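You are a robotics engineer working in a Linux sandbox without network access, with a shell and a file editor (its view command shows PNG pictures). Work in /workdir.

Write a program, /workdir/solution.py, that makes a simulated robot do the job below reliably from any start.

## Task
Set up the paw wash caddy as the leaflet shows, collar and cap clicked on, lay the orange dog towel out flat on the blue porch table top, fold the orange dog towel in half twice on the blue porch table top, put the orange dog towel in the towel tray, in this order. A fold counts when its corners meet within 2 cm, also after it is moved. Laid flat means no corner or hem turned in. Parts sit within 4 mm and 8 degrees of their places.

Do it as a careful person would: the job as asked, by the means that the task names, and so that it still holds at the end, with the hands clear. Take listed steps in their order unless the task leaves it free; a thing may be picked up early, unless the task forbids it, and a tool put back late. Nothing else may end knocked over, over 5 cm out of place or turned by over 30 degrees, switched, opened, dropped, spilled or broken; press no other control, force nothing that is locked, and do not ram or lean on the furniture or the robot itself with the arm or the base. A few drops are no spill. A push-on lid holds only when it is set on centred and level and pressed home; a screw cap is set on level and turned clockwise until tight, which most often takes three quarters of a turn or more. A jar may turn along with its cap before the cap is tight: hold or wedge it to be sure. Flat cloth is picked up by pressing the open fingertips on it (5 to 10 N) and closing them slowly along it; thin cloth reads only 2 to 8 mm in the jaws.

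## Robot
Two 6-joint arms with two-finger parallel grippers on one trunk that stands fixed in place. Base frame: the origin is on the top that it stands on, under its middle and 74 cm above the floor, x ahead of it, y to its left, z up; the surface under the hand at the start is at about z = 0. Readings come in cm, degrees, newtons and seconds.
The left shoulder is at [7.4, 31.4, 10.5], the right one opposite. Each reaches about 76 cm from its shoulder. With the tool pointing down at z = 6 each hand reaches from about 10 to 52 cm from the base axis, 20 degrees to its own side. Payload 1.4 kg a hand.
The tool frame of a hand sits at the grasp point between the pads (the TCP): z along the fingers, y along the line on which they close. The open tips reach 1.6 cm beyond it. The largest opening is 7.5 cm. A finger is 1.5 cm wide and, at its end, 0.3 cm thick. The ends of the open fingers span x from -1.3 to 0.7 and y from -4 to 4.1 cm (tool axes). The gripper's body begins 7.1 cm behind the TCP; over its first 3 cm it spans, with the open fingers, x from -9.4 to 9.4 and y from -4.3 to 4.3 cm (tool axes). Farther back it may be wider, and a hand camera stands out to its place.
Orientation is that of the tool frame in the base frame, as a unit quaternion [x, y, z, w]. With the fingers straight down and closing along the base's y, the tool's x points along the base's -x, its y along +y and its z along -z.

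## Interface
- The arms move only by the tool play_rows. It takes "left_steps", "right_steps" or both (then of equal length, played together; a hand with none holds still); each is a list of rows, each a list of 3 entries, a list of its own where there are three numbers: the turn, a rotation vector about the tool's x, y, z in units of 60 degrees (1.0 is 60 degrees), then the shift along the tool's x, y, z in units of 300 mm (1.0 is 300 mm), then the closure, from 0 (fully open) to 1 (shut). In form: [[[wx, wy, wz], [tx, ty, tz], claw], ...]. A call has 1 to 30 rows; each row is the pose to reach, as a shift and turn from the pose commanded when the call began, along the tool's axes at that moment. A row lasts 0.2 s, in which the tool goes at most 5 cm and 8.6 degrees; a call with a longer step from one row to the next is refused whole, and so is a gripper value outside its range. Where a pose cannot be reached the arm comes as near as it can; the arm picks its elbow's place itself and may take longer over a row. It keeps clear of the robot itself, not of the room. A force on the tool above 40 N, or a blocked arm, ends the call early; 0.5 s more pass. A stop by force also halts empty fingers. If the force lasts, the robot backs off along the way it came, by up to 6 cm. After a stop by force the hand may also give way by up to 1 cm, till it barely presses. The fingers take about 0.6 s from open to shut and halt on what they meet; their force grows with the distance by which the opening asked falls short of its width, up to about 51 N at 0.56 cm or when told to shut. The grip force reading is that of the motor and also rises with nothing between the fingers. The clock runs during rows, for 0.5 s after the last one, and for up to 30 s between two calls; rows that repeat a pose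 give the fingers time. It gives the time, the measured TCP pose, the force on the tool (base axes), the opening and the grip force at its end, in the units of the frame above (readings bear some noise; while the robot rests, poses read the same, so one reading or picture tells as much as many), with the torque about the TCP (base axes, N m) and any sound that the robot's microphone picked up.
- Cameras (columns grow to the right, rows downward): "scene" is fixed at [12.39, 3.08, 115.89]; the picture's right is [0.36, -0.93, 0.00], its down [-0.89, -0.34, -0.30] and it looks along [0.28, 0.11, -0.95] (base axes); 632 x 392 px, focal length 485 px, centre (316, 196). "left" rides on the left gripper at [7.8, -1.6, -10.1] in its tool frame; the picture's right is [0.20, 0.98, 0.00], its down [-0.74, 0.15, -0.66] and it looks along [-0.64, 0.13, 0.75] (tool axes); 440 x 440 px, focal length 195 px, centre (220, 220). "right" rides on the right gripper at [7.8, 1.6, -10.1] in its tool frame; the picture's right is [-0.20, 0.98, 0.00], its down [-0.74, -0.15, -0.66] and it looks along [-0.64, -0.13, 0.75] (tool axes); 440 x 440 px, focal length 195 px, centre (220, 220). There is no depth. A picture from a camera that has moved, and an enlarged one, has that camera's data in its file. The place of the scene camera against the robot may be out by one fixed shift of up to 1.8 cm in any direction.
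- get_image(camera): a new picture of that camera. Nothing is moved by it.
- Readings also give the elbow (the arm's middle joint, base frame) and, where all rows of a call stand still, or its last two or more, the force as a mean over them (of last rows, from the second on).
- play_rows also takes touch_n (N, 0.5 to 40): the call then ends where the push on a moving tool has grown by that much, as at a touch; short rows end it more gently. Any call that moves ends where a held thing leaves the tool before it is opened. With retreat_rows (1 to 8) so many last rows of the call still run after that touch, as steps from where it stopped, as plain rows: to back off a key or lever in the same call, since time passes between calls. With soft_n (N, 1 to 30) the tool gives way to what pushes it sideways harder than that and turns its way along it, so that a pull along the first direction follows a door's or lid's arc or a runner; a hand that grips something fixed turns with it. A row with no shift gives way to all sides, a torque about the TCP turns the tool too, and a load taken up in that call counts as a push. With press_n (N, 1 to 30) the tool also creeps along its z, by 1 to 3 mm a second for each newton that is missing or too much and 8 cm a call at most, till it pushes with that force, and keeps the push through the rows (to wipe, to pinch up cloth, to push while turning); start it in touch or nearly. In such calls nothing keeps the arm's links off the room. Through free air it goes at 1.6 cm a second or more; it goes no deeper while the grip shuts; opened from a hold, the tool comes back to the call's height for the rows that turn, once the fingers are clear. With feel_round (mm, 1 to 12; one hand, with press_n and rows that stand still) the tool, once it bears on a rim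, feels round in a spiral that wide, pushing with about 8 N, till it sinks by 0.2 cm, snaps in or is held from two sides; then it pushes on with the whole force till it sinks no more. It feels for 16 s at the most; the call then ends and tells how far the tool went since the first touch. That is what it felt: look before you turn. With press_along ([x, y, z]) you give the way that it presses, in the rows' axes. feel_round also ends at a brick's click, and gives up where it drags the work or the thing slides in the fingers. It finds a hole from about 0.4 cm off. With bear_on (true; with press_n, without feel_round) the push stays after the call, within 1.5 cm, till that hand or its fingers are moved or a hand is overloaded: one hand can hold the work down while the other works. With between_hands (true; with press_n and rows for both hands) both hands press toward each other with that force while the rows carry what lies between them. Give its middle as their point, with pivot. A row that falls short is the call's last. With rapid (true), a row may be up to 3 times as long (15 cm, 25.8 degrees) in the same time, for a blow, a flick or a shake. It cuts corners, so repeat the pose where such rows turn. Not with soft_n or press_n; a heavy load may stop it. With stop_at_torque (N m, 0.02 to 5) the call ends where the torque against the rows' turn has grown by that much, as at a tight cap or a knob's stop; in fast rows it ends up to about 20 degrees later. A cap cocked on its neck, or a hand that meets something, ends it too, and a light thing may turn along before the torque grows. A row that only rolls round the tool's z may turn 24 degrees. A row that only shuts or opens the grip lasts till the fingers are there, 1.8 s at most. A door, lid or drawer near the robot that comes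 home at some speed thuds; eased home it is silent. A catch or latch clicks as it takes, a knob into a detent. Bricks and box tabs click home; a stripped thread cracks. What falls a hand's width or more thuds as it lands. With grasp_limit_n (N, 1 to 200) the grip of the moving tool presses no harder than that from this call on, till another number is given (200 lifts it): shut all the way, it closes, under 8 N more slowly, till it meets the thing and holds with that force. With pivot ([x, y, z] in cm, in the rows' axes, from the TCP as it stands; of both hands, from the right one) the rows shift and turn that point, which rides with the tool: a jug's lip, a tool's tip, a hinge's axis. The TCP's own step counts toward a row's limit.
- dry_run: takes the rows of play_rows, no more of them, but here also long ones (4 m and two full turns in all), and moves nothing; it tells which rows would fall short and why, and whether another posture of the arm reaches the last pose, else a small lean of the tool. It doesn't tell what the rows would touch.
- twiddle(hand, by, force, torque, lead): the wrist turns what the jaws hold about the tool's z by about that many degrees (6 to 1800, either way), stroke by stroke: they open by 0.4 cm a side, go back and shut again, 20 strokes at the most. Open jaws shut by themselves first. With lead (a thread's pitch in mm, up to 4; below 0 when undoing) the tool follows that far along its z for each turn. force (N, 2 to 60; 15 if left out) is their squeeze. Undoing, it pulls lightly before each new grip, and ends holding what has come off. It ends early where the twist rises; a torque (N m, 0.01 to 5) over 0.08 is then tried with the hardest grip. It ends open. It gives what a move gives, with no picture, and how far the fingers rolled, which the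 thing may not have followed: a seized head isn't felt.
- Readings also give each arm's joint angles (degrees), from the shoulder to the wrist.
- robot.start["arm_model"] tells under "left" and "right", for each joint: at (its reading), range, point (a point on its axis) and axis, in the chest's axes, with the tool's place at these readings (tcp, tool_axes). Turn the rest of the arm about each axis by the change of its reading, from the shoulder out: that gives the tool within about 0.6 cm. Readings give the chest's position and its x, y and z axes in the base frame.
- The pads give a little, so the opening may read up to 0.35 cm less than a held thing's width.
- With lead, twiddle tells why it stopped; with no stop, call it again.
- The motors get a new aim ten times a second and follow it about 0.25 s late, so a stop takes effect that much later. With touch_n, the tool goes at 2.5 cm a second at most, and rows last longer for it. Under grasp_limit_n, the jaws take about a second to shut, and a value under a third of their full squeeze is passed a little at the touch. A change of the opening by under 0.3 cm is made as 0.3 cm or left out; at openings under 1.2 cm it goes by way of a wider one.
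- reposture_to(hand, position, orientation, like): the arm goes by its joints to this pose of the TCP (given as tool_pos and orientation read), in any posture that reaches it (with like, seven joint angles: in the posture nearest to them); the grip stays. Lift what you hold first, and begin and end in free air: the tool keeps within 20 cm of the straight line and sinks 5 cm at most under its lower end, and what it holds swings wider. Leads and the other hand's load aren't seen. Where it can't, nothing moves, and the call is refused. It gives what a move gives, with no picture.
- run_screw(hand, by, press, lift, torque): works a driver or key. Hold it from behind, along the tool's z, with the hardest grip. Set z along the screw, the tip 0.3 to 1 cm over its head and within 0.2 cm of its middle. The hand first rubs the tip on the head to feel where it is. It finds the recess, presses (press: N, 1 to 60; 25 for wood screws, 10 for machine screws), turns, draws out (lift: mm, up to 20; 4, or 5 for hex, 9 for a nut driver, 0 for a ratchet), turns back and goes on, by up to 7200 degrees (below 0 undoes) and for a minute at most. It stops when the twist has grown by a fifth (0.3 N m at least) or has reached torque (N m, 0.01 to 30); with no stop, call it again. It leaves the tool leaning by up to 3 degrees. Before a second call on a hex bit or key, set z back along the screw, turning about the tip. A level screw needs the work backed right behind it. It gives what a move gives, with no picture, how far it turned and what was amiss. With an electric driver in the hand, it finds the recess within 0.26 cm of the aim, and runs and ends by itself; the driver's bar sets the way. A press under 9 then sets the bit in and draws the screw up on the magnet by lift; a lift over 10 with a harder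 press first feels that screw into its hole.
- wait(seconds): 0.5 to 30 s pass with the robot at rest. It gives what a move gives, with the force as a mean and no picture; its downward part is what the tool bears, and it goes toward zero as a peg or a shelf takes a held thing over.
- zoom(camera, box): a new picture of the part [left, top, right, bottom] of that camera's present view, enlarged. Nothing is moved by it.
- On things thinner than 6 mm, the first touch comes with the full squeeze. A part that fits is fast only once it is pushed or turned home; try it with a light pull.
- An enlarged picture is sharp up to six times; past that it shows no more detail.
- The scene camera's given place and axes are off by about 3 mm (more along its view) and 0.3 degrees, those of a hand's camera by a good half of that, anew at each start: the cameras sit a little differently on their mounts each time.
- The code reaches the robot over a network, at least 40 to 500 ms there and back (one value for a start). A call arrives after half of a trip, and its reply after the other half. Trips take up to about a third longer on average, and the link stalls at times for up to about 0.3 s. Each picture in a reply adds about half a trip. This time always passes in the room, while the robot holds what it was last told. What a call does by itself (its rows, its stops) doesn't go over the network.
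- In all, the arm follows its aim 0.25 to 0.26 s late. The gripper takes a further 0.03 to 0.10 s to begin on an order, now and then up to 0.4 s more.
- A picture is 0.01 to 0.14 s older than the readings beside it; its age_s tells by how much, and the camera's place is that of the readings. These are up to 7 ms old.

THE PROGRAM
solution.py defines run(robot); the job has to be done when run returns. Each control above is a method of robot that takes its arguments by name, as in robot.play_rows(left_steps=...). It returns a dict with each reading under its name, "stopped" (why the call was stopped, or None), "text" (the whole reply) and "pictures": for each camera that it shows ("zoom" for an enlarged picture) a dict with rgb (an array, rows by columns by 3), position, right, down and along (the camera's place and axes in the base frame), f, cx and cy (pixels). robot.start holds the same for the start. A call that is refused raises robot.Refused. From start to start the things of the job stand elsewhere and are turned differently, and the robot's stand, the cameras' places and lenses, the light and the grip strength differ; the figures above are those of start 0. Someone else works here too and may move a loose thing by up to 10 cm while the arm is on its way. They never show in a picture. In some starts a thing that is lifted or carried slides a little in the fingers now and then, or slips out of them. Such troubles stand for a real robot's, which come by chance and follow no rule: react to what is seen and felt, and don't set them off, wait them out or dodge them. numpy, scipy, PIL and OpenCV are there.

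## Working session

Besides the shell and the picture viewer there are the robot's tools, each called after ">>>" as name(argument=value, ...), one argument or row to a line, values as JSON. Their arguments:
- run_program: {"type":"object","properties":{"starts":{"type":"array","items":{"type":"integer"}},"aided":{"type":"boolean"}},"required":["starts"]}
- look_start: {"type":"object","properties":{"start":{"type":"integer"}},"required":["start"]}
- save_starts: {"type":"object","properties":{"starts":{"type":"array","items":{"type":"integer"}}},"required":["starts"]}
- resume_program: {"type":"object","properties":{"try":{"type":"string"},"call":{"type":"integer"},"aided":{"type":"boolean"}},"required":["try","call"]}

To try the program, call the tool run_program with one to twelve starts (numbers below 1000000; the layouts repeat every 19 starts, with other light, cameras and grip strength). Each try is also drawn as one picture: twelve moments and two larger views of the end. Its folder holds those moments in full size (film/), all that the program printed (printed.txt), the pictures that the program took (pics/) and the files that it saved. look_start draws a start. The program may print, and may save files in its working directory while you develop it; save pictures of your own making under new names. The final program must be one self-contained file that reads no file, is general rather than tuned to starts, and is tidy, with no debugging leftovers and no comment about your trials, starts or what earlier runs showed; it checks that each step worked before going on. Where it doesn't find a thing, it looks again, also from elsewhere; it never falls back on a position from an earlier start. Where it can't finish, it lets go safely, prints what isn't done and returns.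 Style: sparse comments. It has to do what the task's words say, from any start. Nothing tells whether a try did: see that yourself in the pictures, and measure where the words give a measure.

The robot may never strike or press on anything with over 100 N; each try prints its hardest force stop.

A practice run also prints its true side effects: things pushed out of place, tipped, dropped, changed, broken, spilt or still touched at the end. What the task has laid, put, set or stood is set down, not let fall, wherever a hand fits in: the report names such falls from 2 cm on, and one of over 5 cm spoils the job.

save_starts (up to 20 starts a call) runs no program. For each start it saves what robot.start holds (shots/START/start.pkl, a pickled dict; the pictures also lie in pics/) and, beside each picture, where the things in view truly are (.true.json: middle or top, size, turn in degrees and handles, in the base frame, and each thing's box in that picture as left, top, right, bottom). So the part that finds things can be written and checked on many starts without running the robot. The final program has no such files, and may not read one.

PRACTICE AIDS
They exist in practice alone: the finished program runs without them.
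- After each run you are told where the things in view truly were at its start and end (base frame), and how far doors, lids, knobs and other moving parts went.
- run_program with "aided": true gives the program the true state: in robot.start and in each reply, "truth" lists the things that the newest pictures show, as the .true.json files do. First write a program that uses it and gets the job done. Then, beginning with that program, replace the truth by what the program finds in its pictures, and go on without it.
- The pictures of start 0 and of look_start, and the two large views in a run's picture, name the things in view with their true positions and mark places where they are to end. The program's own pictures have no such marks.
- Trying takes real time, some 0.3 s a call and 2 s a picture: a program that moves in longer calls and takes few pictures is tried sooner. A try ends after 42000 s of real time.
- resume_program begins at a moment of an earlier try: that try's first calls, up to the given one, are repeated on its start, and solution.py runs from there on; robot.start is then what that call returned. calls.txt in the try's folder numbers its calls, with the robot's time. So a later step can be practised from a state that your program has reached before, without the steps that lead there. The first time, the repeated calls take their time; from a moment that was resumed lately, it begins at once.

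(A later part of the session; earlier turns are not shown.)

```bash
cd /workdir && cat src/m_job.py
```

```text
# The sine of the least angle from which a camera has the table in plain view.
STEEP = 0.6


class Worker(Body):
    """Looking and getting about among the things on the table."""

    def __init__(self, robot):
        super().__init__(robot)
        self.cameras = {name: View.of(pic) for name, pic in robot.start['pictures'].items()}
        self.survey = Survey(self, self.cameras['scene'].T)
        self.posts = {'unknown': PARTS_BLANKET, 'towel': (42, -10, 24, 7.5), 'mast': (0, 0, 6, 150)}
        self.tables = {}
        self.load = {arm: NOTHING for arm in self.arms}
        self.filled = []
        self.marks = {'caddy': Caddy(self.filled), 'tray': Tray()}
        self.index = {}

    def place(self, name):
        return flat_pose(self.survey.places[self.index[name]])

    @property
    def caddy(self):
        return self.place('caddy')

    def look(self, arm=None, at=None, pad=0.0):
        """A picture of a hand's camera or the scene camera, enlarged on the points `at` if given."""
        name = 'scene' if arm is None else arm.side
        T = self.survey.scene() if arm is None else arm.camera()
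        whole = self.cameras[name].at(T)
        if at is not None:
            at = np.atleast_2d(at)
            uv = whole.project(at)
            size = np.array(whole.rgb.shape[1::-1])
            rim = 3 + pad * whole.f / np.linalg.norm(at - whole.eye, axis=1).min()
            lo, hi = np.clip(uv.min(0) - rim, 0, size), np.clip(uv.max(0) + rim, 0, size)
            half = size * np.clip(((hi - lo) / size).max(), 1 / 6, 1) / 2
            if half[0] < 0.45 * size[0]:
                mid = np.clip((lo + hi) / 2, half, size - half)
                box = np.rint(np.r_[mid - half, mid + half]).astype(int).tolist()
                return View.of(self.call('zoom', camera=name, box=box)['pictures']['zoom']).at(T)
        return View.of(self.call('get_image', camera=name)['pictures'][name]).at(T)

    def hand(self, arm, q=None, opening=None, loaded=True):
        centres, radii = hand_balls(arm, arm.opening if opening is None else opening)
        if loaded:
            centres, radii = join((centres, radii), self.load[arm])
        return apply(arm.pose(q), centres), radii

    def robot_balls(self):
        return join(*[part for arm in self.arms for part in (self.hand(arm), arm.links())])

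    def blockers(self):
        return self.robot_balls()

    def evidence(self, arm=None, at=None, pad=0.0):
        name = 'scene' if arm is None else arm.side
        balls = join(*[b for a in self.arms for b in (self.hand(a, loaded=a is not arm), a.links())])
        if name not in self.tables:
            self.tables[name] = table_tone(self.look(arm), balls)
        return Evidence(self.look(arm, at, pad), self.tables[name], balls)

    def clear(self, arm, path, opening=None, ignore=()):
        """The least distance of the hand and its load from the things about and from its own shoulder."""
        centres, radii = join(hand_balls(arm, arm.opening if opening is None else opening), self.load[arm])
        posts = np.vstack([post for name, post in self.posts.items() if name not in ignore]
                          + [(*arm.base[:2], 0, 15)])
        least = 20.0
        for q in path:
            posts[-1, 2] = np.interp(q[2], [124, 131], [6.5, 9])
            c = apply(arm.pose(q), centres)
            near = posts[np.hypot(*(posts[:, :2] - c[:, :2].mean(0)).T) < posts[:, 2] + 22]
            if len(near):
                out = np.hypot(c[:, None, 0] - near[:, 0], c[:, None, 1] - near[:, 1]) - near[:, 2]
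                up = c[:, None, 2] - near[:, 3]
                d = np.hypot(np.maximum(out, 0), np.maximum(up, 0)) + np.minimum(np.maximum(out, up), 0)
                least = min(least, (d.min(1) - radii).min())
        return least

    def ground_room(self, arm, q):
        centres, radii = self.hand(arm, q, loaded=False)
        return (centres[:, 2] - radii).min()

    def upward(self, arm, q, height):
        """Joint angles over the same spot at this height, leaning out as far as that needs."""
        T = arm.pose(q)
        axis = np.cross(toward(arm.bearing(T[:3, 3])), UP)
        for lean in range(0, 70, 4):
            high = arm.ik(frame([T[0, 3], T[1, 3], max(height, T[2, 3])], turn(axis * np.radians(lean)) @ T[:3, :3]), q)
            if high is not None:
                return high
        return q

    def leaning(self, arm, p, R):
        """The pose with the tips at p that leans out from the turn R no more than its reach needs."""
        axis = np.cross(toward(arm.bearing(p)), UP)
        for lean in range(0, 100, 2):
            T = tip_pose(p, about(axis, lean) @ R)
            if arm.ik(T, margin=6) is not None:
                return T
        raise Failed(f'the {arm.side} hand cannot reach {np.round(p)}')

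    def travel(self, arm, goal, claw=None, speed=4.0, ignore=()):
        """Goes to these joint angles, over the things on the table."""
        if goal is None:
            raise Failed(f'a place is out of reach of the {arm.side} hand')
        if not arm.synced:
            self.sync(arm)
        need = min(2.0, self.clear(arm, [arm.q], None, ignore) - 0.2, self.clear(arm, [goal], None, ignore) - 0.2)
        floor = min(3.0, *[self.hand(arm, q)[0][:, 2].min() - 0.3 for q in (arm.q, goal)])
        best = (-99, None)
        for height in (None, 12, 15, 18, 21, 24, 28):
            stops = [goal] if height is None else [self.upward(arm, arm.q, height), self.upward(arm, goal, height), goal]
            path = self.split(arm, stops, 2.5)
            low = min(self.hand(arm, q)[0][:, 2].min() for q in path)
            room = min(self.clear(arm, path, None, ignore), need + low - floor)
            best = max(best, (room, stops), key=lambda b: b[0])
            if room >= need:
                break
        dbg('travel', arm.side, arm.pose(goal)[:3, 3], 'height', height, 'room', round(best[0], 1), round(need, 1))  #DBG
        stops = best[1]
        stops[-1] = self.lead(arm, stops)[-1]
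        rows = self.split(arm, stops, speed)
        reply = self.play({arm: rows}, None if claw is None else {arm: claw})
        if reply['stopped']:
            if 'left the tool' not in reply['stopped']:
                reached = np.argmin(np.abs(rows - arm.q).max(1))
                self.play({arm: self.split(arm, rows[:max(1, reached - 1)][::-1][:8], speed)})
            raise Failed(f"the {arm.side} hand was stopped on its way: {reply['stopped']}")

    def park(self, arms, region):
        """Folds the arms back to where they hide the least of these points from the scene camera."""
        view = self.cameras['scene'].at(self.survey.scene())
        for arm in arms:
            options = []
            for swing in (0, 25, 50, 75, 100):
                for radius in (17, 24):
                    q = arm.ik(hand_pose(arm.base + radius * toward(arm.out * swing) + 22 * UP, arm.out * swing, 32))
                    if q is not None:
                        hides = hidden(view, region, join(self.hand(arm, q), arm.links(q))).mean()
                        options.append((hides + 1e-4 * np.abs(q - arm.q).max(), q))
            self.travel(arm, min(options, key=lambda o: o[0])[1])

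    def look_down_on(self, arm, p):
        way = toward(arm.bearing(p))
        over = arm.base + np.clip((p - arm.base) @ way - 3, 20, 46) * way + (21 if len(self.load[arm][1]) else 15) * UP
        self.travel(arm, arm.ik(self.leaning(arm, over, hand_pose(p, heading(way), 0)[:3, :3])))

    def in_plain_view(self, points):
        """Tells if the scene camera sees most of these points, and well from above."""
        view = self.cameras['scene'].at(self.survey.scene())
        return np.mean(view.inside(view.project(points)) & ~hidden(view, points, self.robot_balls())
                       & (unit(view.eye - points)[:, 2] > STEEP)) > 0.6

    def overlook(self, arm, points):
        """The camera for these points: None for the scene camera, or else this arm, moved over them."""
        if self.in_plain_view(points):
            return None
        self.look_down_on(arm, points.mean(0))
        return arm

    def viewpoint(self, arm, spot, targets, yaw, pitch, roll=0, share=0.9):
        """Joint angles near the given hand pose from which the camera sees the targets past the fingers."""
        whole = self.cameras[arm.side]
        tries = sorted((abs(a) + 1.5 * abs(b), a, b) for a in range(-60, 61, 10) for b in range(-24, 41, 8))
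        for _, a, b in tries:
            T = hand_pose(spot, yaw + a, pitch + b, roll)
            view = whole.at(T @ arm.lens())
            seen = view.inside(view.project(targets), 25) & ((targets - view.eye) @ view.T[:3, 2] > 3)
            if seen.mean() < share:
                continue
            q = arm.ik(T, margin=5)
            if q is not None and self.clear(arm, [q]) > 2.5 and (seen & ~hidden(view, targets, self.hand(arm, q))).mean() >= share:
                return q
        return None

    def outline(self, name):
        half = self.marks[name].half
        return apply(self.place(name), sides(half, 0.5, CADDY_TOP)[0][::3])

    def sight_mark(self, name, arm, reach=0.0, turns=(0,)):
        """Fits a landmark in a new picture and adds it to the survey. Tells if it showed."""
        mark, C, here = self.marks[name], self.place(name), self.survey.places[self.index[name]]
        view = self.look(arm, self.outline(name), reach + 1)
        if reach:
            C = flat_pose(search_mark(view, mark, here, reach, here[2] + np.array(turns), mark.half[0] / 30)[0])
        C, H, matched = fit_mark(view, mark, C, self.blockers())
        D = inv(self.place(name)) @ C  #DBG
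        dbg('sight', name, arm and arm.side, D[:3, 3], np.degrees(turn_of(D[:3, :3])), round(matched, 2))  #DBG
        dbg_part('mark', view, [(mark, C)])  #DBG
        if matched < 0.6:
            return False
        self.survey.add(self.index[name], arm, None if arm is None else arm.q, view, C, H)
        self.survey.solve()
        return True

    def find_mark(self, name, arm, around):
        """Finds a landmark with the scene camera, moving this arm aside if need be, or else with the arm's own."""
        for eye, swing in ((None, None), (None, 100), (arm, 0), (arm, -25), (arm, 25)):
            if swing is not None:
                self.travel(arm, arm.ik(hand_pose(arm.base + 24 * toward(arm.out * swing) + 22 * UP, arm.out * swing, 28)), 0)
            place, score = search_mark(self.look(eye), self.marks[name], around, 22 if eye else 30, np.arange(-180, 180, 5), 0.5)
            dbg('find', name, place, round(score, 2))  #DBG
            self.index[name] = len(self.survey.places)
            self.survey.places.append(place)
            if score > 0.35 and self.sight_mark(name, eye, 1.5, (-3, 0, 3)):
                return
            self.survey.places.pop()
        raise Failed(f'the {name} was not found')

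    def moved(self, name):
        """Tells if a landmark shows in a new place, and notes that place."""
        old, mark = self.index[name], self.marks[name]
        eye = self.overlook(self.left if name == 'caddy' else self.right, self.outline(name))
        here, view = self.survey.places[old], self.look(eye, self.outline(name), 12)
        matched = fit_mark(view, mark, self.place(name), self.blockers())[2]
        dbg('moved?', name, eye and eye.side, round(matched, 2))  #DBG
        if matched > 0.55:
            return False
        if name == 'caddy' and len(self.filled) > 3:
            mark = Caddy(HOLES)
        place, score = search_mark(view, mark, here, 12, here[2] + np.arange(-36, 37, 4), mark.half[0] / 20)
        dbg('moved?', name, place - here, round(score, 2))  #DBG
        if score < 0.4 or np.abs((place - here) / [1.0, 1.0, 5]).max() < 1:
            return False
        self.index[name] = len(self.survey.places)
        self.survey.places.append(place)
        if self.sight_mark(name, eye, 0.5):
            return True
        self.index[name] = old
        self.survey.places.pop()
        return False

    def calibrate(self, arm, name, spots, share=0.9, least=4):
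        """Looks at a landmark from many postures. spots: bearing, radius, height, pitch and roll of the hand."""
        sightings = self.survey.sightings
        for attempt in range(3):
            first = len(sightings)
            for bearing, radius, height, pitch, roll in spots:
                bearing += (0, 5, -5)[attempt]
                spot = arm.base + radius * toward(bearing) + height * UP
                targets = self.outline(name)
                yaw = bearing + 0.5 * wrap(heading(targets.mean(0) - spot + 12 * toward(bearing)) - bearing)
                q = self.viewpoint(arm, spot, targets, yaw, pitch, roll, share)
                if q is not None:
                    self.travel(arm, q)
                    known = sum(s[0] is arm for s in sightings)
                    self.sight_mark(name, arm, 7 if known < 2 else 3, np.arange(-8, 9, 2) if known < 3 else (0,))
            self.park([arm], self.outline(name))
            last = len(sightings)
            if self.moved(name):
                del sightings[first:last]
                self.survey.solve(3)
            elif sum(s[0] is arm for s in sightings) >= least:
                self.survey.solve(3)
                return
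        raise Failed(f'the {arm.side} hand camera did not see the {name} often enough')

    def ready_left(self):
        for arm in self.arms:
            arm.aim = self.upward(arm, arm.q, arm.read[2, 3] + 1.5)
            self.sync(arm)
        self.park(self.arms, PARTS_AREA)
        self.find_mark('caddy', self.left, (45, 28))
        self.calibrate(self.left, 'caddy', LEFT_SPOTS, least=6)

    def ready_right(self):
        self.park(self.arms, grid((22, 58), (-48, 20), 6, 2.0))
        self.find_mark('tray', self.right, (42, -30))
        self.fence_tray()
        self.calibrate(self.right, 'tray', RIGHT_SPOTS, 0.65)
        self.calibrate(self.right, 'caddy', FAR_SPOTS, 0.7)
        self.look_down_on(self.right, vec(45, -8, 0))
        self.evidence(self.right)

    def fence_tray(self):
        rim = apply(self.place('tray'), sides(np.subtract(Tray.half, 0.6), 0.3, 0)[0])
        self.posts['tray'] = np.c_[rim[:, :2], [(0.9, CADDY_TOP)] * len(rim)]


PARTS_BLANKET = [(45, 15, 26, 10.5), (45, 50, 26, 10.5)]
PARTS_AREA = grid((22, 58), (0, 62), 6, 2.0)
LEFT_SPOTS = [(0, 36, 18, 22, 0), (8, 40, 20, 28, 25), (-10, 43, 16, 22, -30), (-35, 36, 16, 12, 0),
              (-45, 25, 16, 8, -35), (0, 21, 17, 10, 30), (5, 28, 24, 35, -20), (45, 24, 16, 8, 0),
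              (35, 34, 17, 15, 35), (20, 42, 17, 22, -15), (-20, 42, 20, 30, 10)]
RIGHT_SPOTS = [(0, 22, 19, 12, -20), (0, 32, 22, 22, 15), (5, 42, 22, 30, -10), (-20, 42, 18, 25, 30),
               (-35, 27, 17, 8, 0), (22, 46, 17, 28, -25), (35, 36, 16, 12, 0), (45, 25, 16, 8, 30),
               (20, 30, 27, 35, -30), (25, 38, 12, 10, 20)]
FAR_SPOTS = [(55, 48, 18, 30, 0), (45, 53, 16, 35, -25), (60, 38, 17, 15, 25)]
```

```bash
cd /workdir && cat src/n_fit.py
```

```text
# For each part: what it goes on, the height of its foot there, and the height at which it enters.
SEATS = {'washer': (None, CADDY_FLOOR, CADDY_TOP), 'liner': ('washer', 0.3, 8.2), 'collar': ('washer', 6.85, 8.2),
         'soap': (None, CADDY_FLOOR, CADDY_TOP), 'brush': (None, CADDY_FLOOR, CADDY_TOP),
         'balm': (None, CADDY_FLOOR, CADDY_TOP), 'cap': ('balm', 5.8, 7.5)}
LIDS = ('collar', 'cap')
SQUEEZE = {'liner': 11, 'cap': 30}
# Parts go in aslant, from a little behind their seats, so that their lowest edge finds the way.
LEAN = {'collar': 8.0, 'cap': 16.0}
BEHIND = {'collar': 0.3, 'cap': 0.35}
SCAN_SPOTS = [(-35, 23, 19, 14), (0, 21, 19, 14), (40, 23, 19, 14), (25, 34, 19, 20), (-20, 34, 19, 20)]


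class Fitter(Worker):
    """Puts the caddy's parts together with the left hand."""

    def __init__(self, robot):
        super().__init__(robot)
        self.places = {}
        self.held = None
        self.squash = 0.0
        self.done = []

    def note(self, name, T):
        part = PARTS[name]
        self.places[name] = T
        self.posts[name] = (T[0, 3], T[1, 3], part.radius, T[2, 3] + part.height)
        if self.lies(name):
            self.posts[name] = [(*c[:2], part.radius, 2 * part.radius) for c in part.balls(T)[0]]

    def lies(self, name):
        return self.places[name][2, 2] < 0.5

    def forget(self, name):
        self.places.pop(name, None)
        self.posts.pop(name, None)

    def blockers(self):
        return join(self.robot_balls(), *[PARTS[name].balls(T) for name, T in self.places.items()])

    def loose(self):
        return [name for name in PARTS if name not in self.filled and not (self.held and self.held[0] == name)]

    def hold(self, name, grip):
        self.held = name and (name, grip)
        self.load[self.left] = PARTS[name].balls(grip) if name else NOTHING

    def mask(self, *but):
        """A test for points hidden by the robot, the caddy or parts other than these."""
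        balls = join(*[b for arm in self.arms for b in (self.hand(arm, loaded=False), arm.links())])
        others = {name: T for name, T in self.places.items() if name not in but}
        if self.held and self.held[0] not in but:
            others[self.held[0]] = self.left.pose() @ self.held[1]

        def test(view, X):
            out = hidden(view, X, balls)
            for name, T in others.items():
                if np.linalg.norm(T[:2, 3] - X[:, :2].mean(0)) < 25:
                    out |= PARTS[name].covers(T, view.eye, X, 0.15)
            way = view.eye - X
            at = apply(inv(self.caddy), X + way * ((CADDY_TOP - X[:, 2]) / way[:, 2])[:, None])
            return out | (X[:, 2] < CADDY_TOP + 0.1) & (np.abs(at[:, :2]).max(1) < CADDY_SIDE / 2 + 0.3)
        return test

    @staticmethod
    def ends(name, T):
        return apply(T, [(0, 0, 0), (0, 0, PARTS[name].height)])

    def overview(self):
        return [self.evidence(None, grid((20, 58), (y - 19, y + 19), 19, 5.0), 2) for y in (14, 48)]

    def scan(self, upset=False):
        """Finds every loose part, with the scene camera and the left hand's camera. After an upset some may lie."""
        arm = self.left
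        for attempt in range(3):
            self.posts['unknown'] = PARTS_BLANKET
            views = []
            for bearing, radius, height, pitch in SCAN_SPOTS:
                bearing += (0, 14, -14)[attempt]
                self.travel(arm, arm.ik(hand_pose(arm.base + radius * toward(bearing) + height * UP, bearing, pitch)))
                views.append(self.evidence(arm))
            self.park([arm], PARTS_AREA)
            views += self.overview()
            for name in self.filled:
                for e in views:
                    e.explain(PARTS[name], self.places[name])
            spots = grid((14, 62), (-12, 72), 0.6)
            spots = spots[np.abs(apply(inv(self.caddy), spots)[:, :2]).max(1) > CADDY_SIDE / 2 + 0.5]
            missing = []
            for name in self.loose():
                self.forget(name)
                spot, score = search_standing(views, PARTS[name], spots)
                T = upright(spot)
                dbg('scan', name, spot, round(score, 2))  #DBG
                if upset or attempt:
                    fallen, rival = search_lying(views, PARTS[name], spots)
                    dbg('scan lying', name, fallen[:3, 3], heading(fallen[:3, 2]), round(rival, 2))  #DBG
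                    if rival > score + 0.05 and name not in LIDS:
                        T, score = fallen, rival
                if score < 0.55 - 0.08 * attempt:
                    missing.append(name)
                    continue
                self.note(name, T)
                for e in views:
                    e.explain(PARTS[name], self.places[name])
            self.posts['towel'] = carve(views, 'towel', (20, 64), (-26, 30), 8)
            self.fence_caddy()
            if not missing:
                del self.posts['unknown']
                return
        raise Failed('not found: ' + ', '.join(missing))

    def fence_caddy(self):
        self.posts['caddy'] = np.c_[apply(self.caddy, grid((-6, 6), (-6, 6), 2))[:, :2], [(1.8, CADDY_TOP)] * 49]
        for name in self.filled:
            self.note(name, upright(self.seat(name)[0]))

    def undisturbed(self):
        """Tells if no loose part is seen to be missing from its place."""
        views = self.overview() + [self.evidence(self.left)]
        for name in self.loose():
            own = [copy.copy(e) for e in views]
            for e in own:
                e.free = e.free.copy()
                for other, T in self.places.items():
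                    if other != name:
                        e.explain(PARTS[other], T)
            T = self.places[name]
            score, seen = rate_all(own, PARTS[name], T[:3, :3], T[:3, 3] + grid((-0.6, 0.6), (-0.6, 0.6), 0.6))
            if seen.min() > 0.5 and score.max() < 0.2:
                dbg('gone', name, score.max(), seen.min())  #DBG
                return False
        return True

    def seat(self, name):
        """Where a part's foot is to end, and the height at which it enters."""
        base, depth, rim = SEATS[name]
        if base is None:
            return apply(self.caddy, HOLES[name][:2] + (depth,)), rim
        return apply(self.places[base], depth * UP), self.places[base][2, 3] + rim

    @staticmethod
    def span(name):
        return min(OPEN, 2 * PARTS[name].radius + 1.8)

    @staticmethod
    def stance(foot, yaw, lean=0.0):
        """The pose of a part that faces along yaw, with its foot swung ahead by lean."""
        return frame(foot, turn([0, 0, np.radians(yaw)]) @ turn([0, -np.radians(lean), 0]))

    @staticmethod
    def grip_pose(name, pitch):
        """The hand's pose in the axes of the part; the pads' lowest corners come to lie by its axis."""
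        part, t = PARTS[name], np.radians(pitch)
        back = 0.8 * (1.6 * np.sin(t) - 0.5 * np.cos(t))
        return hand_pose(vec(-back, 0, part.grip), 0, pitch)

    def grasps(self, name, foot, grip, lift, ignore, lean=0, margin=6):
        """Ways for the hand to hold a part that stands at `foot`, best first: (rating, yaw)."""
        arm, out = self.left, []
        others = join(NOTHING, *[PARTS[other].balls(T) for other, T in self.places.items() if other not in ignore])
        for swing in range(-100, 101, 10):
            yaw = arm.bearing(foot) + swing
            q = arm.ik(self.stance(foot, yaw) @ grip, margin=margin * (3 if lean > 0 else 1))
            high = None if q is None else arm.ik(self.stance(foot + lift * UP, yaw, lean) @ grip, q, margin=margin - 1)
            if high is not None:
                path = [q, (q + high) / 2, high]
                room = self.clear(arm, path, self.span(name), ignore + ['towel'])
                room = min(room, self.clear(arm, path, self.span(name), ignore) + 1.0)
                hides = hidden(self.cameras['left'].at(arm.camera(q)), foot + PARTS[name].skin[0], others).mean()
                out.append((min(room, 1.5) - 3 * max(0, 0.5 - room) - 0.006 * abs(swing) - 1.5 * hides, yaw))
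        return sorted(out, reverse=True)

    def ways_in(self, name, grip, lean, margin=6):
        foot, rim = self.seat(name)
        base = [SEATS[name][0], 'liner'] if SEATS[name][0] else []
        return self.grasps(name, foot, grip, rim - foot[2] + 2.0, [name] + base, lean, margin)

    def plan(self, name):
        """The pitch and heading of the hand for taking a part, so that it can also set it in."""
        options = []
        for pitch in range(20, 49, 4):
            take = self.grasps(name, self.places[name][:3, 3], self.grip_pose(name, pitch), 5, [name])
            put = take and self.ways_in(name, self.grip_pose(name, pitch - 2), LEAN.get(name, -11.0))
            if put:
                options.append((take[0][0] + put[0][0] - 0.02 * pitch, pitch, take[0][1]))
        if not options:
            raise Failed(f'the {name} is out of reach')
        dbg('plan', name, np.array(max(options)))  #DBG
        return max(options)[1:]

    def sight_part(self, name, reach=0.0):
        """Looks at a part on the table with the hand's camera. Notes its pose and tells if it is there."""
        part, T = PARTS[name], self.places[name]
        e = self.evidence(self.left, self.ends(name, T), part.radius + 1 + reach)
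        for other, place in self.places.items():
            if other != name and np.linalg.norm(place[:2, 3] - e.view.eye[:2]) < np.linalg.norm(T[:2, 3] - e.view.eye[:2]):
                e.explain(PARTS[other], place)
        near = self.ends(name, T).mean(0) * [1, 1, 0] + grid((-reach, reach), (-reach, reach), 0.3)
        if reach and self.lies(name):
            T = search_lying([e], part, near, heading(T[:3, 2]) + vec(-15, 0, 15))[0]
        elif reach:
            T = upright(search_standing([e], part, near)[0])
        spread = (0.05, 1, 1, 8, 0, 0) if self.lies(name) else (1, 1, 0.05, 0, 0, 0)
        T, matched, _ = fit_part(e.view, part, T, spread, self.mask(name))
        score = rate_all([e], part, T[:3, :3], T[None, :3, 3])[0][0]
        dbg('see', name, T[:3, 3] - self.places[name][:3, 3], round(matched, 2), round(score, 2))  #DBG
        dbg_part('see_' + name, e.view, [(part, T)])  #DBG
        if matched < (0.3 if score > 0.55 else 0.45) or score < (0.25 if reach else 0.05):
            return False
        self.note(name, T)
        return True

    def holds(self):
        return bool(self.held) and self.left.claw > 0.9 and self.left.opening > PARTS[self.held[0]].width - 1.0

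    def sight_held(self):
        """Fits the held part anew, as it may have slid or swung in the fingers."""
        arm, (name, grip) = self.left, self.held
        part, T = PARTS[name], arm.pose() @ grip
        if not self.holds():
            raise Failed(f'the {name} slipped out of the fingers')
        e = self.evidence(arm, self.ends(name, T), part.radius + 2)
        centre, guesses = apply(T, part.grip * UP), []
        slides = grid((-1.5, 1.5), (-2.4, 2.4), 0.3)[:, [0, 2, 1]]
        for swing in range(-42, 43, 3):
            R = T[:3, :3] @ turn([0, np.radians(swing), 0])
            spots = centre + (slides - part.grip * UP) @ R.T
            score = rate_all([e], part, R, spots)[0] - 0.01 * np.linalg.norm(slides, axis=1) - 0.001 * abs(swing)
            guesses.append((score.max(), frame(spots[score.argmax()], R)))
        mask, slid = self.mask(name), max(guesses, key=lambda g: g[0])[1]
        fits = [fit_part(e.view, part, G, (play, 0.03, play, 0.3, 3, 0), mask, 0.5, self.squash)
                for G, play in ((T, 0.03), (T, 0.4), (slid, 0.4))]
        now = fits[np.argmax([f[1] for f in fits] - vec(0, 0.06, 0.08))][0]
        D = inv(T) @ now  #DBG
        dbg('held', name, D[:3, 3], tilt(D), np.array([f[1] for f in fits]), 'true', dbg_off(self, name, now))  #DBG
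        dbg_part('held_' + name, e.view, [(part, now)])  #DBG
        self.hold(name, inv(arm.pose()) @ now)

    def sight_end(self, name):
        """Looks at one end of a lying part; of the cups, only that tells which end is the open one."""
        arm, part, T = self.left, PARTS[name], self.places[name]
        options = []
        for end, swing, height in itertools.product((0, 1), (0, 30, -30, 55, -55), (10, 15, 20)):
            centre, out = self.ends(name, T)[end], (2 * end - 1) * T[:3, 2]
            q = arm.ik(hand_pose(centre + height * UP + 0.6 * (height - 13) * out, heading(-out) + swing, 25), margin=5)
            if q is not None and self.clear(arm, [q], OPEN) > 1.5:
                options.append((unit(arm.camera(q)[:3, 3] - centre) @ out - 0.01 * height, end, q))
        if not options:
            raise Failed(f'the {name} lies out of sight')
        _, end, q = max(options, key=lambda o: o[0])
        self.travel(arm, q, 0)
        if not self.sight_part(name, 1.5):
            raise Failed(f'the {name} was moved')
        T = self.places[name]
        view = self.look(arm, self.ends(name, T)[end], part.radius + 1)
        rim, within = (sample(tones(view.rgb)[..., 2], view.project(apply(T, ring(k * part.radius, end * part.height)[0])))
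                       for k in (0.89, 0.5))
        dbg('end', end, np.median(rim - within), np.std(within), np.std(rim)); dbg_part('end', view, [(part, T)])  #DBG
        if name in ('washer', 'liner') and (np.median(rim - within) > 0.15) != end:
            self.note(name, lying(self.ends(name, T).mean(0), heading(-T[:3, 2]), part))

    def pick_up(self, name):
        """Takes a lying part, if possible with the hand leaning so that it can stand the part up."""
        arm, part = self.left, PARTS[name]
        levels = min(part.grip, part.height - 1.6), part.height / 2, 1.8

        def grasp(level, back, pitch, above):
            T = self.places[name]
            tip = apply(T, level * UP) * [1, 1, 0] + (max(0.4, part.radius - 1.3) + above) * UP
            return tip_pose(tip, hand_pose(tip, heading(T[:3, 2]) + back, pitch)[:3, :3])

        self.sight_end(name)
        options = []
        for way in itertools.product(levels, (0, 180), (0, 10, -10, 20, -30, -34, -26)):
            path = [arm.ik(grasp(*way, above), margin=5) for above in (0, 3)]
            if all(q is not None for q in path):
                room = self.clear(arm, path, self.span(name), [name])
                options.append((min(room, 0.8) + (way[:2] == (levels[0], 0) and way[2] < -20) - 0.005 * len(options), way))
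        if not options or max(options)[0] < -0.5:
            raise Failed(f'the {name} lies out of reach')
        way = max(options)[1]
        dbg('lying plan', name, max(options))  #DBG
        self.travel(arm, self.upward(arm, arm.ik(grasp(*way, 3), margin=2), 2 * part.radius + 4.5), 1 - self.span(name) / OPEN)
        if not self.sight_part(name, 1.0):
            raise Failed(f'the {name} was moved')
        self.move(arm, grasp(*way, 3), grasp(*way, 1), speed=1.5)
        self.arrive(arm, grasp(*way, 0), UP)
        self.close_on(name, self.places[name], (0.06, 0.5, 0.5, 4, 0.7))

    def close_on(self, name, T, spread):
        """Grips a part whose pose is about T, and lifts it."""
        arm, part = self.left, PARTS[name]
        self.grip(arm, 0, 1, grasp_limit_n=SQUEEZE.get(name, 40))
        dbg('grip', arm.opening, part.width, _STATE['reply']['left_gripper_force'])  #DBG
        if abs(arm.opening - part.width) > 0.9:
            raise Failed(f'the fingers missed the {name}')
        view = self.look(arm, self.ends(name, T), part.radius + 1)
        T, matched, self.squash = fit_part(view, part, T, spread + (4 if name in SQUEEZE else 1,), self.mask(name))
        dbg('gripped', T[:3, 3] - self.places[name][:3, 3], tilt(T), round(matched, 2), round(self.squash, 1), dbg_off(self, name, T))  #DBG
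        dbg_part('gripped_' + name, view, [(part, T)])  #DBG
        self.hold(name, inv(arm.pose()) @ T)
        self.forget(name)
        self.move(arm, shifted(arm.pose(), 3 * UP), speed=1.5)
        self.sight_held()

    def take(self, name, wary):
        """Takes a part; one that lies is stood up first."""
        arm, part = self.left, PARTS[name]
        for attempt in range(3):
            if self.lies(name):
                self.pick_up(name)
                self.set_down()
        if self.lies(name):
            raise Failed(f'the {name} could not be stood up')
        pitch, yaw = self.plan(name)

        def grasp(above=0.0):
            return self.stance(self.places[name][:3, 3] * [1, 1, 0] + above * UP, yaw) @ self.grip_pose(name, pitch)

        above = min(5.0, part.height - part.grip + 3.2)
        self.travel(arm, arm.ik(grasp(above), margin=2), 1 - self.span(name) / OPEN)
        if not self.sight_part(name, 1.5) or wary and not self.undisturbed():
            raise Failed('a part was moved')
        self.move(arm, grasp(above), grasp(1.0), speed=1.5)
        for attempt in range(3):
            self.arrive(arm, grasp(), UP)
            if not self.sight_part(name) and wary:
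                raise Failed(f'the {name} was moved')
            off = apply(inv(grasp()), arm.pose()[:3, 3])
            dbg('at grasp', off, gap(arm.pose(), grasp())[1])  #DBG
            if abs(off[1]) < 0.2 and np.linalg.norm(off) < 0.35:
                break
        self.close_on(name, self.stance(self.places[name][:3, 3], yaw), (0.5, 0.5, 0.06, 0.7, 0.7))

    def aim_at(self, name):
        """One look at the held part and its seat. Gives the seat as the hand's camera has it."""
        arm, base = self.left, SEATS[name][0]
        foot, rim = self.seat(name)
        self.sight_held()
        if base is None:
            view = self.look(arm, self.outline('caddy'), 1)
            fits = [fit_mark(view, self.marks['caddy'], shifted(self.caddy, d), self.blockers(), (0.6, 0.6, 0.3, 0.5, 0.5, 1))
                    for d in [0] + [0.6 * toward(a) for a in (0, 90, 180, 270)]]
            C, _, matched = fits[np.argmax([f[2] for f in fits] + vec(0.08, 0, 0, 0, 0))]
            seen = apply(C, HOLES[name][:2] + (CADDY_TOP,))
            dbg_part('caddy', view, [(self.marks['caddy'], C)])  #DBG
        else:
            view = self.look(arm, self.ends(base, self.places[base]), PARTS[base].radius + 1)
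            B, matched, _ = fit_part(view, PARTS[base], self.places[base], (0.5, 0.5, 0.1, 0.3, 0.3, 0), self.mask(base))
            seen = apply(B, SEATS[name][2] * UP)
            dbg_part('base', view, [(PARTS[base], B)])  #DBG
        dbg('seat', seen - [foot[0], foot[1], rim], round(matched, 2))  #DBG
        if matched < 0.3:
            raise Failed(f'the place for the {name} is not where it was')
        return seen

    def put(self, name):
        arm, part = self.left, PARTS[name]
        foot, rim = self.seat(name)
        mouth, depth = vec(foot[0], foot[1], rim), rim - foot[2]
        for less, margin in ((0, 8), (2, 8), (4, 8), (6, 5), (8, 3)):
            lean = LEAN.get(name, less - 11.0)
            ways = self.ways_in(name, inv(self.held[1]), lean, min(margin, 5) if name in LIDS else margin)
            if ways:
                break
        else:
            self.set_down()
            raise Failed(f'the place for the {name} is out of reach')
        yaw = ways[0][1]
        ahead = toward(yaw)

        def tool(height, forward=0.0, lean=0.0):
            """The hand's pose for the part's foot at this height over the mouth, its foot swung ahead by lean."""
            return self.stance(mouth + height * UP + forward * ahead, yaw, lean) @ inv(self.held[1])

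        def offset():
            off = (arm.pose() @ self.held[1])[:3, 3] - mouth
            return vec(off @ ahead, off @ np.cross(UP, ahead), off[2])

        dip = part.radius * np.sin(np.radians(abs(lean)))
        start = 1.2 * (name == 'collar') + 0.7 + dip
        self.travel(arm, arm.ik(tool(start + 1.2, -0.15, lean), margin=2))
        mouth = self.aim_at(name)
        self.heard = ''
        for attempt, aside in enumerate((0, 0, 0.12, -0.12)):
            behind, beyond = -BEHIND.get(name, 0.15) - 0.12 * attempt, 0.15 * (attempt + 1)
            for _ in range(4):
                self.arrive(arm, tool(start, behind, lean), UP)
                mouth = self.aim_at(name) + aside * np.cross(UP, ahead)
                dbg('hover', offset(), tilt(arm.pose() @ self.held[1]))  #DBG
                if abs(offset()[0] - behind) < 0.15 and abs(offset()[1]) < 0.1:
                    break
            inside = min(1.5, depth - 0.2)
            for T in (tool(-0.1 if name == 'cap' else dip, behind, lean), tool(-dip - 0.2, beyond, lean),
                      tool(-inside, 0.7 * beyond, 0.3 * lean * (name not in LIDS))):
                self.move(arm, T, speed=0.6)
                dbg('in', offset(), tilt(arm.pose() @ self.held[1]), arm.aim - arm.q)  #DBG
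            self.sight_held()
            dbg('entered?', offset(), tilt(arm.pose() @ self.held[1]))  #DBG
            if offset()[2] < -0.55 * inside:
                break
            self.move(arm, shifted(arm.pose(), (start + 0.5 - offset()[2]) * UP), speed=1.0)
        else:
            raise Failed(f'the {name} does not go in')
        low = -depth - 0.2 + 1.3 * (name == 'liner')
        self.move(arm, tool(max(low, -inside - 1)), tool(low), speed=0.8)
        self.sight_held()
        dbg('in', offset(), tilt(arm.pose() @ self.held[1]), 'want', low)  #DBG
        if offset()[2] > low + 1.3:
            raise Failed(f'the {name} does not go all the way in')
        if name in LIDS:
            self.press(mouth)
            dbg('in', offset(), tilt(arm.pose() @ self.held[1]), 'want', -depth)  #DBG
        self.filled.append(name)
        self.release(upright(foot))
        for attempt in range(3):
            view = self.look(arm, self.ends(name, self.places[name]), part.radius + 1)
            S, matched, _ = fit_part(view, part, self.places[name], (0.4, 0.4, 0.4, 2, 2, 0), self.mask(name))
            dbg('SEATED', name, S[:3, 3] - foot, tilt(S), round(matched, 2), self.heard, dbg_off(self, name, upright(foot)))  #DBG
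            dbg_part('seated_' + name, view, [(part, S)])  #DBG
            if matched > 0.25:
                return
            self.follow(arm, [self.upward(arm, arm.q, arm.pose()[2, 3] + 2)])
        self.filled.remove(name)
        raise Failed(f'the {name} is not seen in its place')

    def press(self, point):
        """Presses straight down at a point, ever harder, till something clicks."""
        arm = self.left
        T, rest, trim = arm.pose(), arm.aim.copy(), 0
        for force in range(4, 41, 4):
            now = arm.pose()
            off = np.r_[(T[:3, 3] - now[:3, 3]) * [1, 1, 0], np.degrees(turn_of(T[:3, :3] @ now[:3, :3].T))]
            trim = trim + 0.5 * np.linalg.solve(arm.jacobian(arm.q, now[:3, 3]), off)
            aim = rest + trim + arm.strain(arm.q, point, -force * UP)
            reply = self.play({arm: self.split(arm, [aim], 1.0)})
            dbg('press', force, arm.pose()[:3, 3] - T[:3, 3], gap(T, arm.pose())[1], arm.force, arm.aim - arm.q, self.heard)  #DBG
            if 'snap' in self.heard or 'click' in self.heard or reply['stopped']:
                break
        self.play({arm: self.split(arm, [arm.q.copy()], 1.5)})
        if 'snap' not in self.heard and 'click' not in self.heard:
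            raise Failed(f'the {self.held[0]} did not click on')

    def set_down(self):
        """Stands the held part on a free spot of the table; if the hand can't, it lays it across its reach."""
        arm, (name, grip) = self.left, self.held
        part, spots = PARTS[name], grid((26, 41), (14, 56), 3)
        posts = np.vstack([post for key, post in self.posts.items() if key != 'unknown'])
        room = (np.hypot(*(spots[:, None, :2] - posts[:, :2]).T).T - posts[:, 2]).min(1)
        options = []
        for k, swing in itertools.product(np.argsort(-room)[:12], range(-105, 106, 15)):
            yaw = arm.bearing(spots[k]) + swing
            for bonus, T in ((5, self.stance(spots[k], yaw)), (-0.1 * abs(abs(swing) - 95), lying(spots[k], yaw, part))):
                path = [arm.ik(shifted(T, z * UP) @ inv(grip), margin=5) for z in (0, 6)]
                if all(q is not None for q in path) and self.ground_room(arm, path[0]) > 0:
                    options.append((bonus + min(3, self.clear(arm, path, self.span(name), ['unknown'])) * 3 + 0.2 * min(room[k], 9)
                                    - 0.005 * abs(swing), T))
        if not options:
            raise Failed(f'there is no room to set the {name} down')
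        T = max(options, key=lambda o: o[0])[1]
        dbg('set down', T[:3, 3], T[:3, 2], max(o[0] for o in options))  #DBG
        self.travel(arm, arm.ik(shifted(T, 4 * UP) @ inv(grip)))
        for z in (1.5, -0.1):
            self.sight_held()
            self.move(arm, shifted(T, z * UP) @ inv(self.held[1]), speed=0.8)
        self.sight_held(); dbg('down', (arm.pose() @ self.held[1])[:3, 2:].T)  #DBG
        self.release(T)

    def release(self, T):
        """Lets go of the held part, whose pose is about T, and lifts the hand off it."""
        arm, (name, grip) = self.left, self.held
        part = PARTS[name]
        self.note(name, frame(np.r_[(arm.pose() @ grip)[:2, 3], T[2, 3]], T[:3, :3]))
        self.grip(arm, self.span(name), 3)
        self.hold(None, None)
        self.move(arm, shifted(arm.pose(), (3 + (part.radius if self.lies(name) else part.height - part.grip)) * UP), speed=1.5)

    def recover(self):
        """Lifts the hand clear and finds out anew where things are."""
        arm = self.left
        if not arm.synced:
            self.sync(arm)
        if not self.holds():
            self.hold(None, None)
            self.grip(arm, min(OPEN, max(arm.opening + 1.5, 4)))
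        self.follow(arm, [self.upward(arm, arm.q, h) for h in np.linspace(arm.pose()[2, 3], 19, 8)], 2.0)
        self.posts['unknown'] = PARTS_BLANKET
        self.park([arm], PARTS_AREA)
        if self.moved('caddy'):
            self.fence_caddy()
        if self.held:
            del self.posts['unknown']
        else:
            self.scan(True)

    def assemble(self):
        self.scan()
        for name in PARTS:
            for attempt in range(7):
                try:
                    if self.held and attempt % 3 == 2:
                        self.set_down()
                    if not self.held:
                        self.take(name, attempt == 0)
                    self.put(name)
                    break
                except Failed as why:
                    dbg('FAILED', name, why)  #DBG
                    dbg_img('failed', self.look(self.left).rgb)  #DBG
                    dbg_keep(self, 'failed')  #DBG
                    print(f'Fitting the {name} goes on after this:', why)
                    if name in self.filled:
                        break
                    if attempt == 6:
                        raise
                    self.recover()
```

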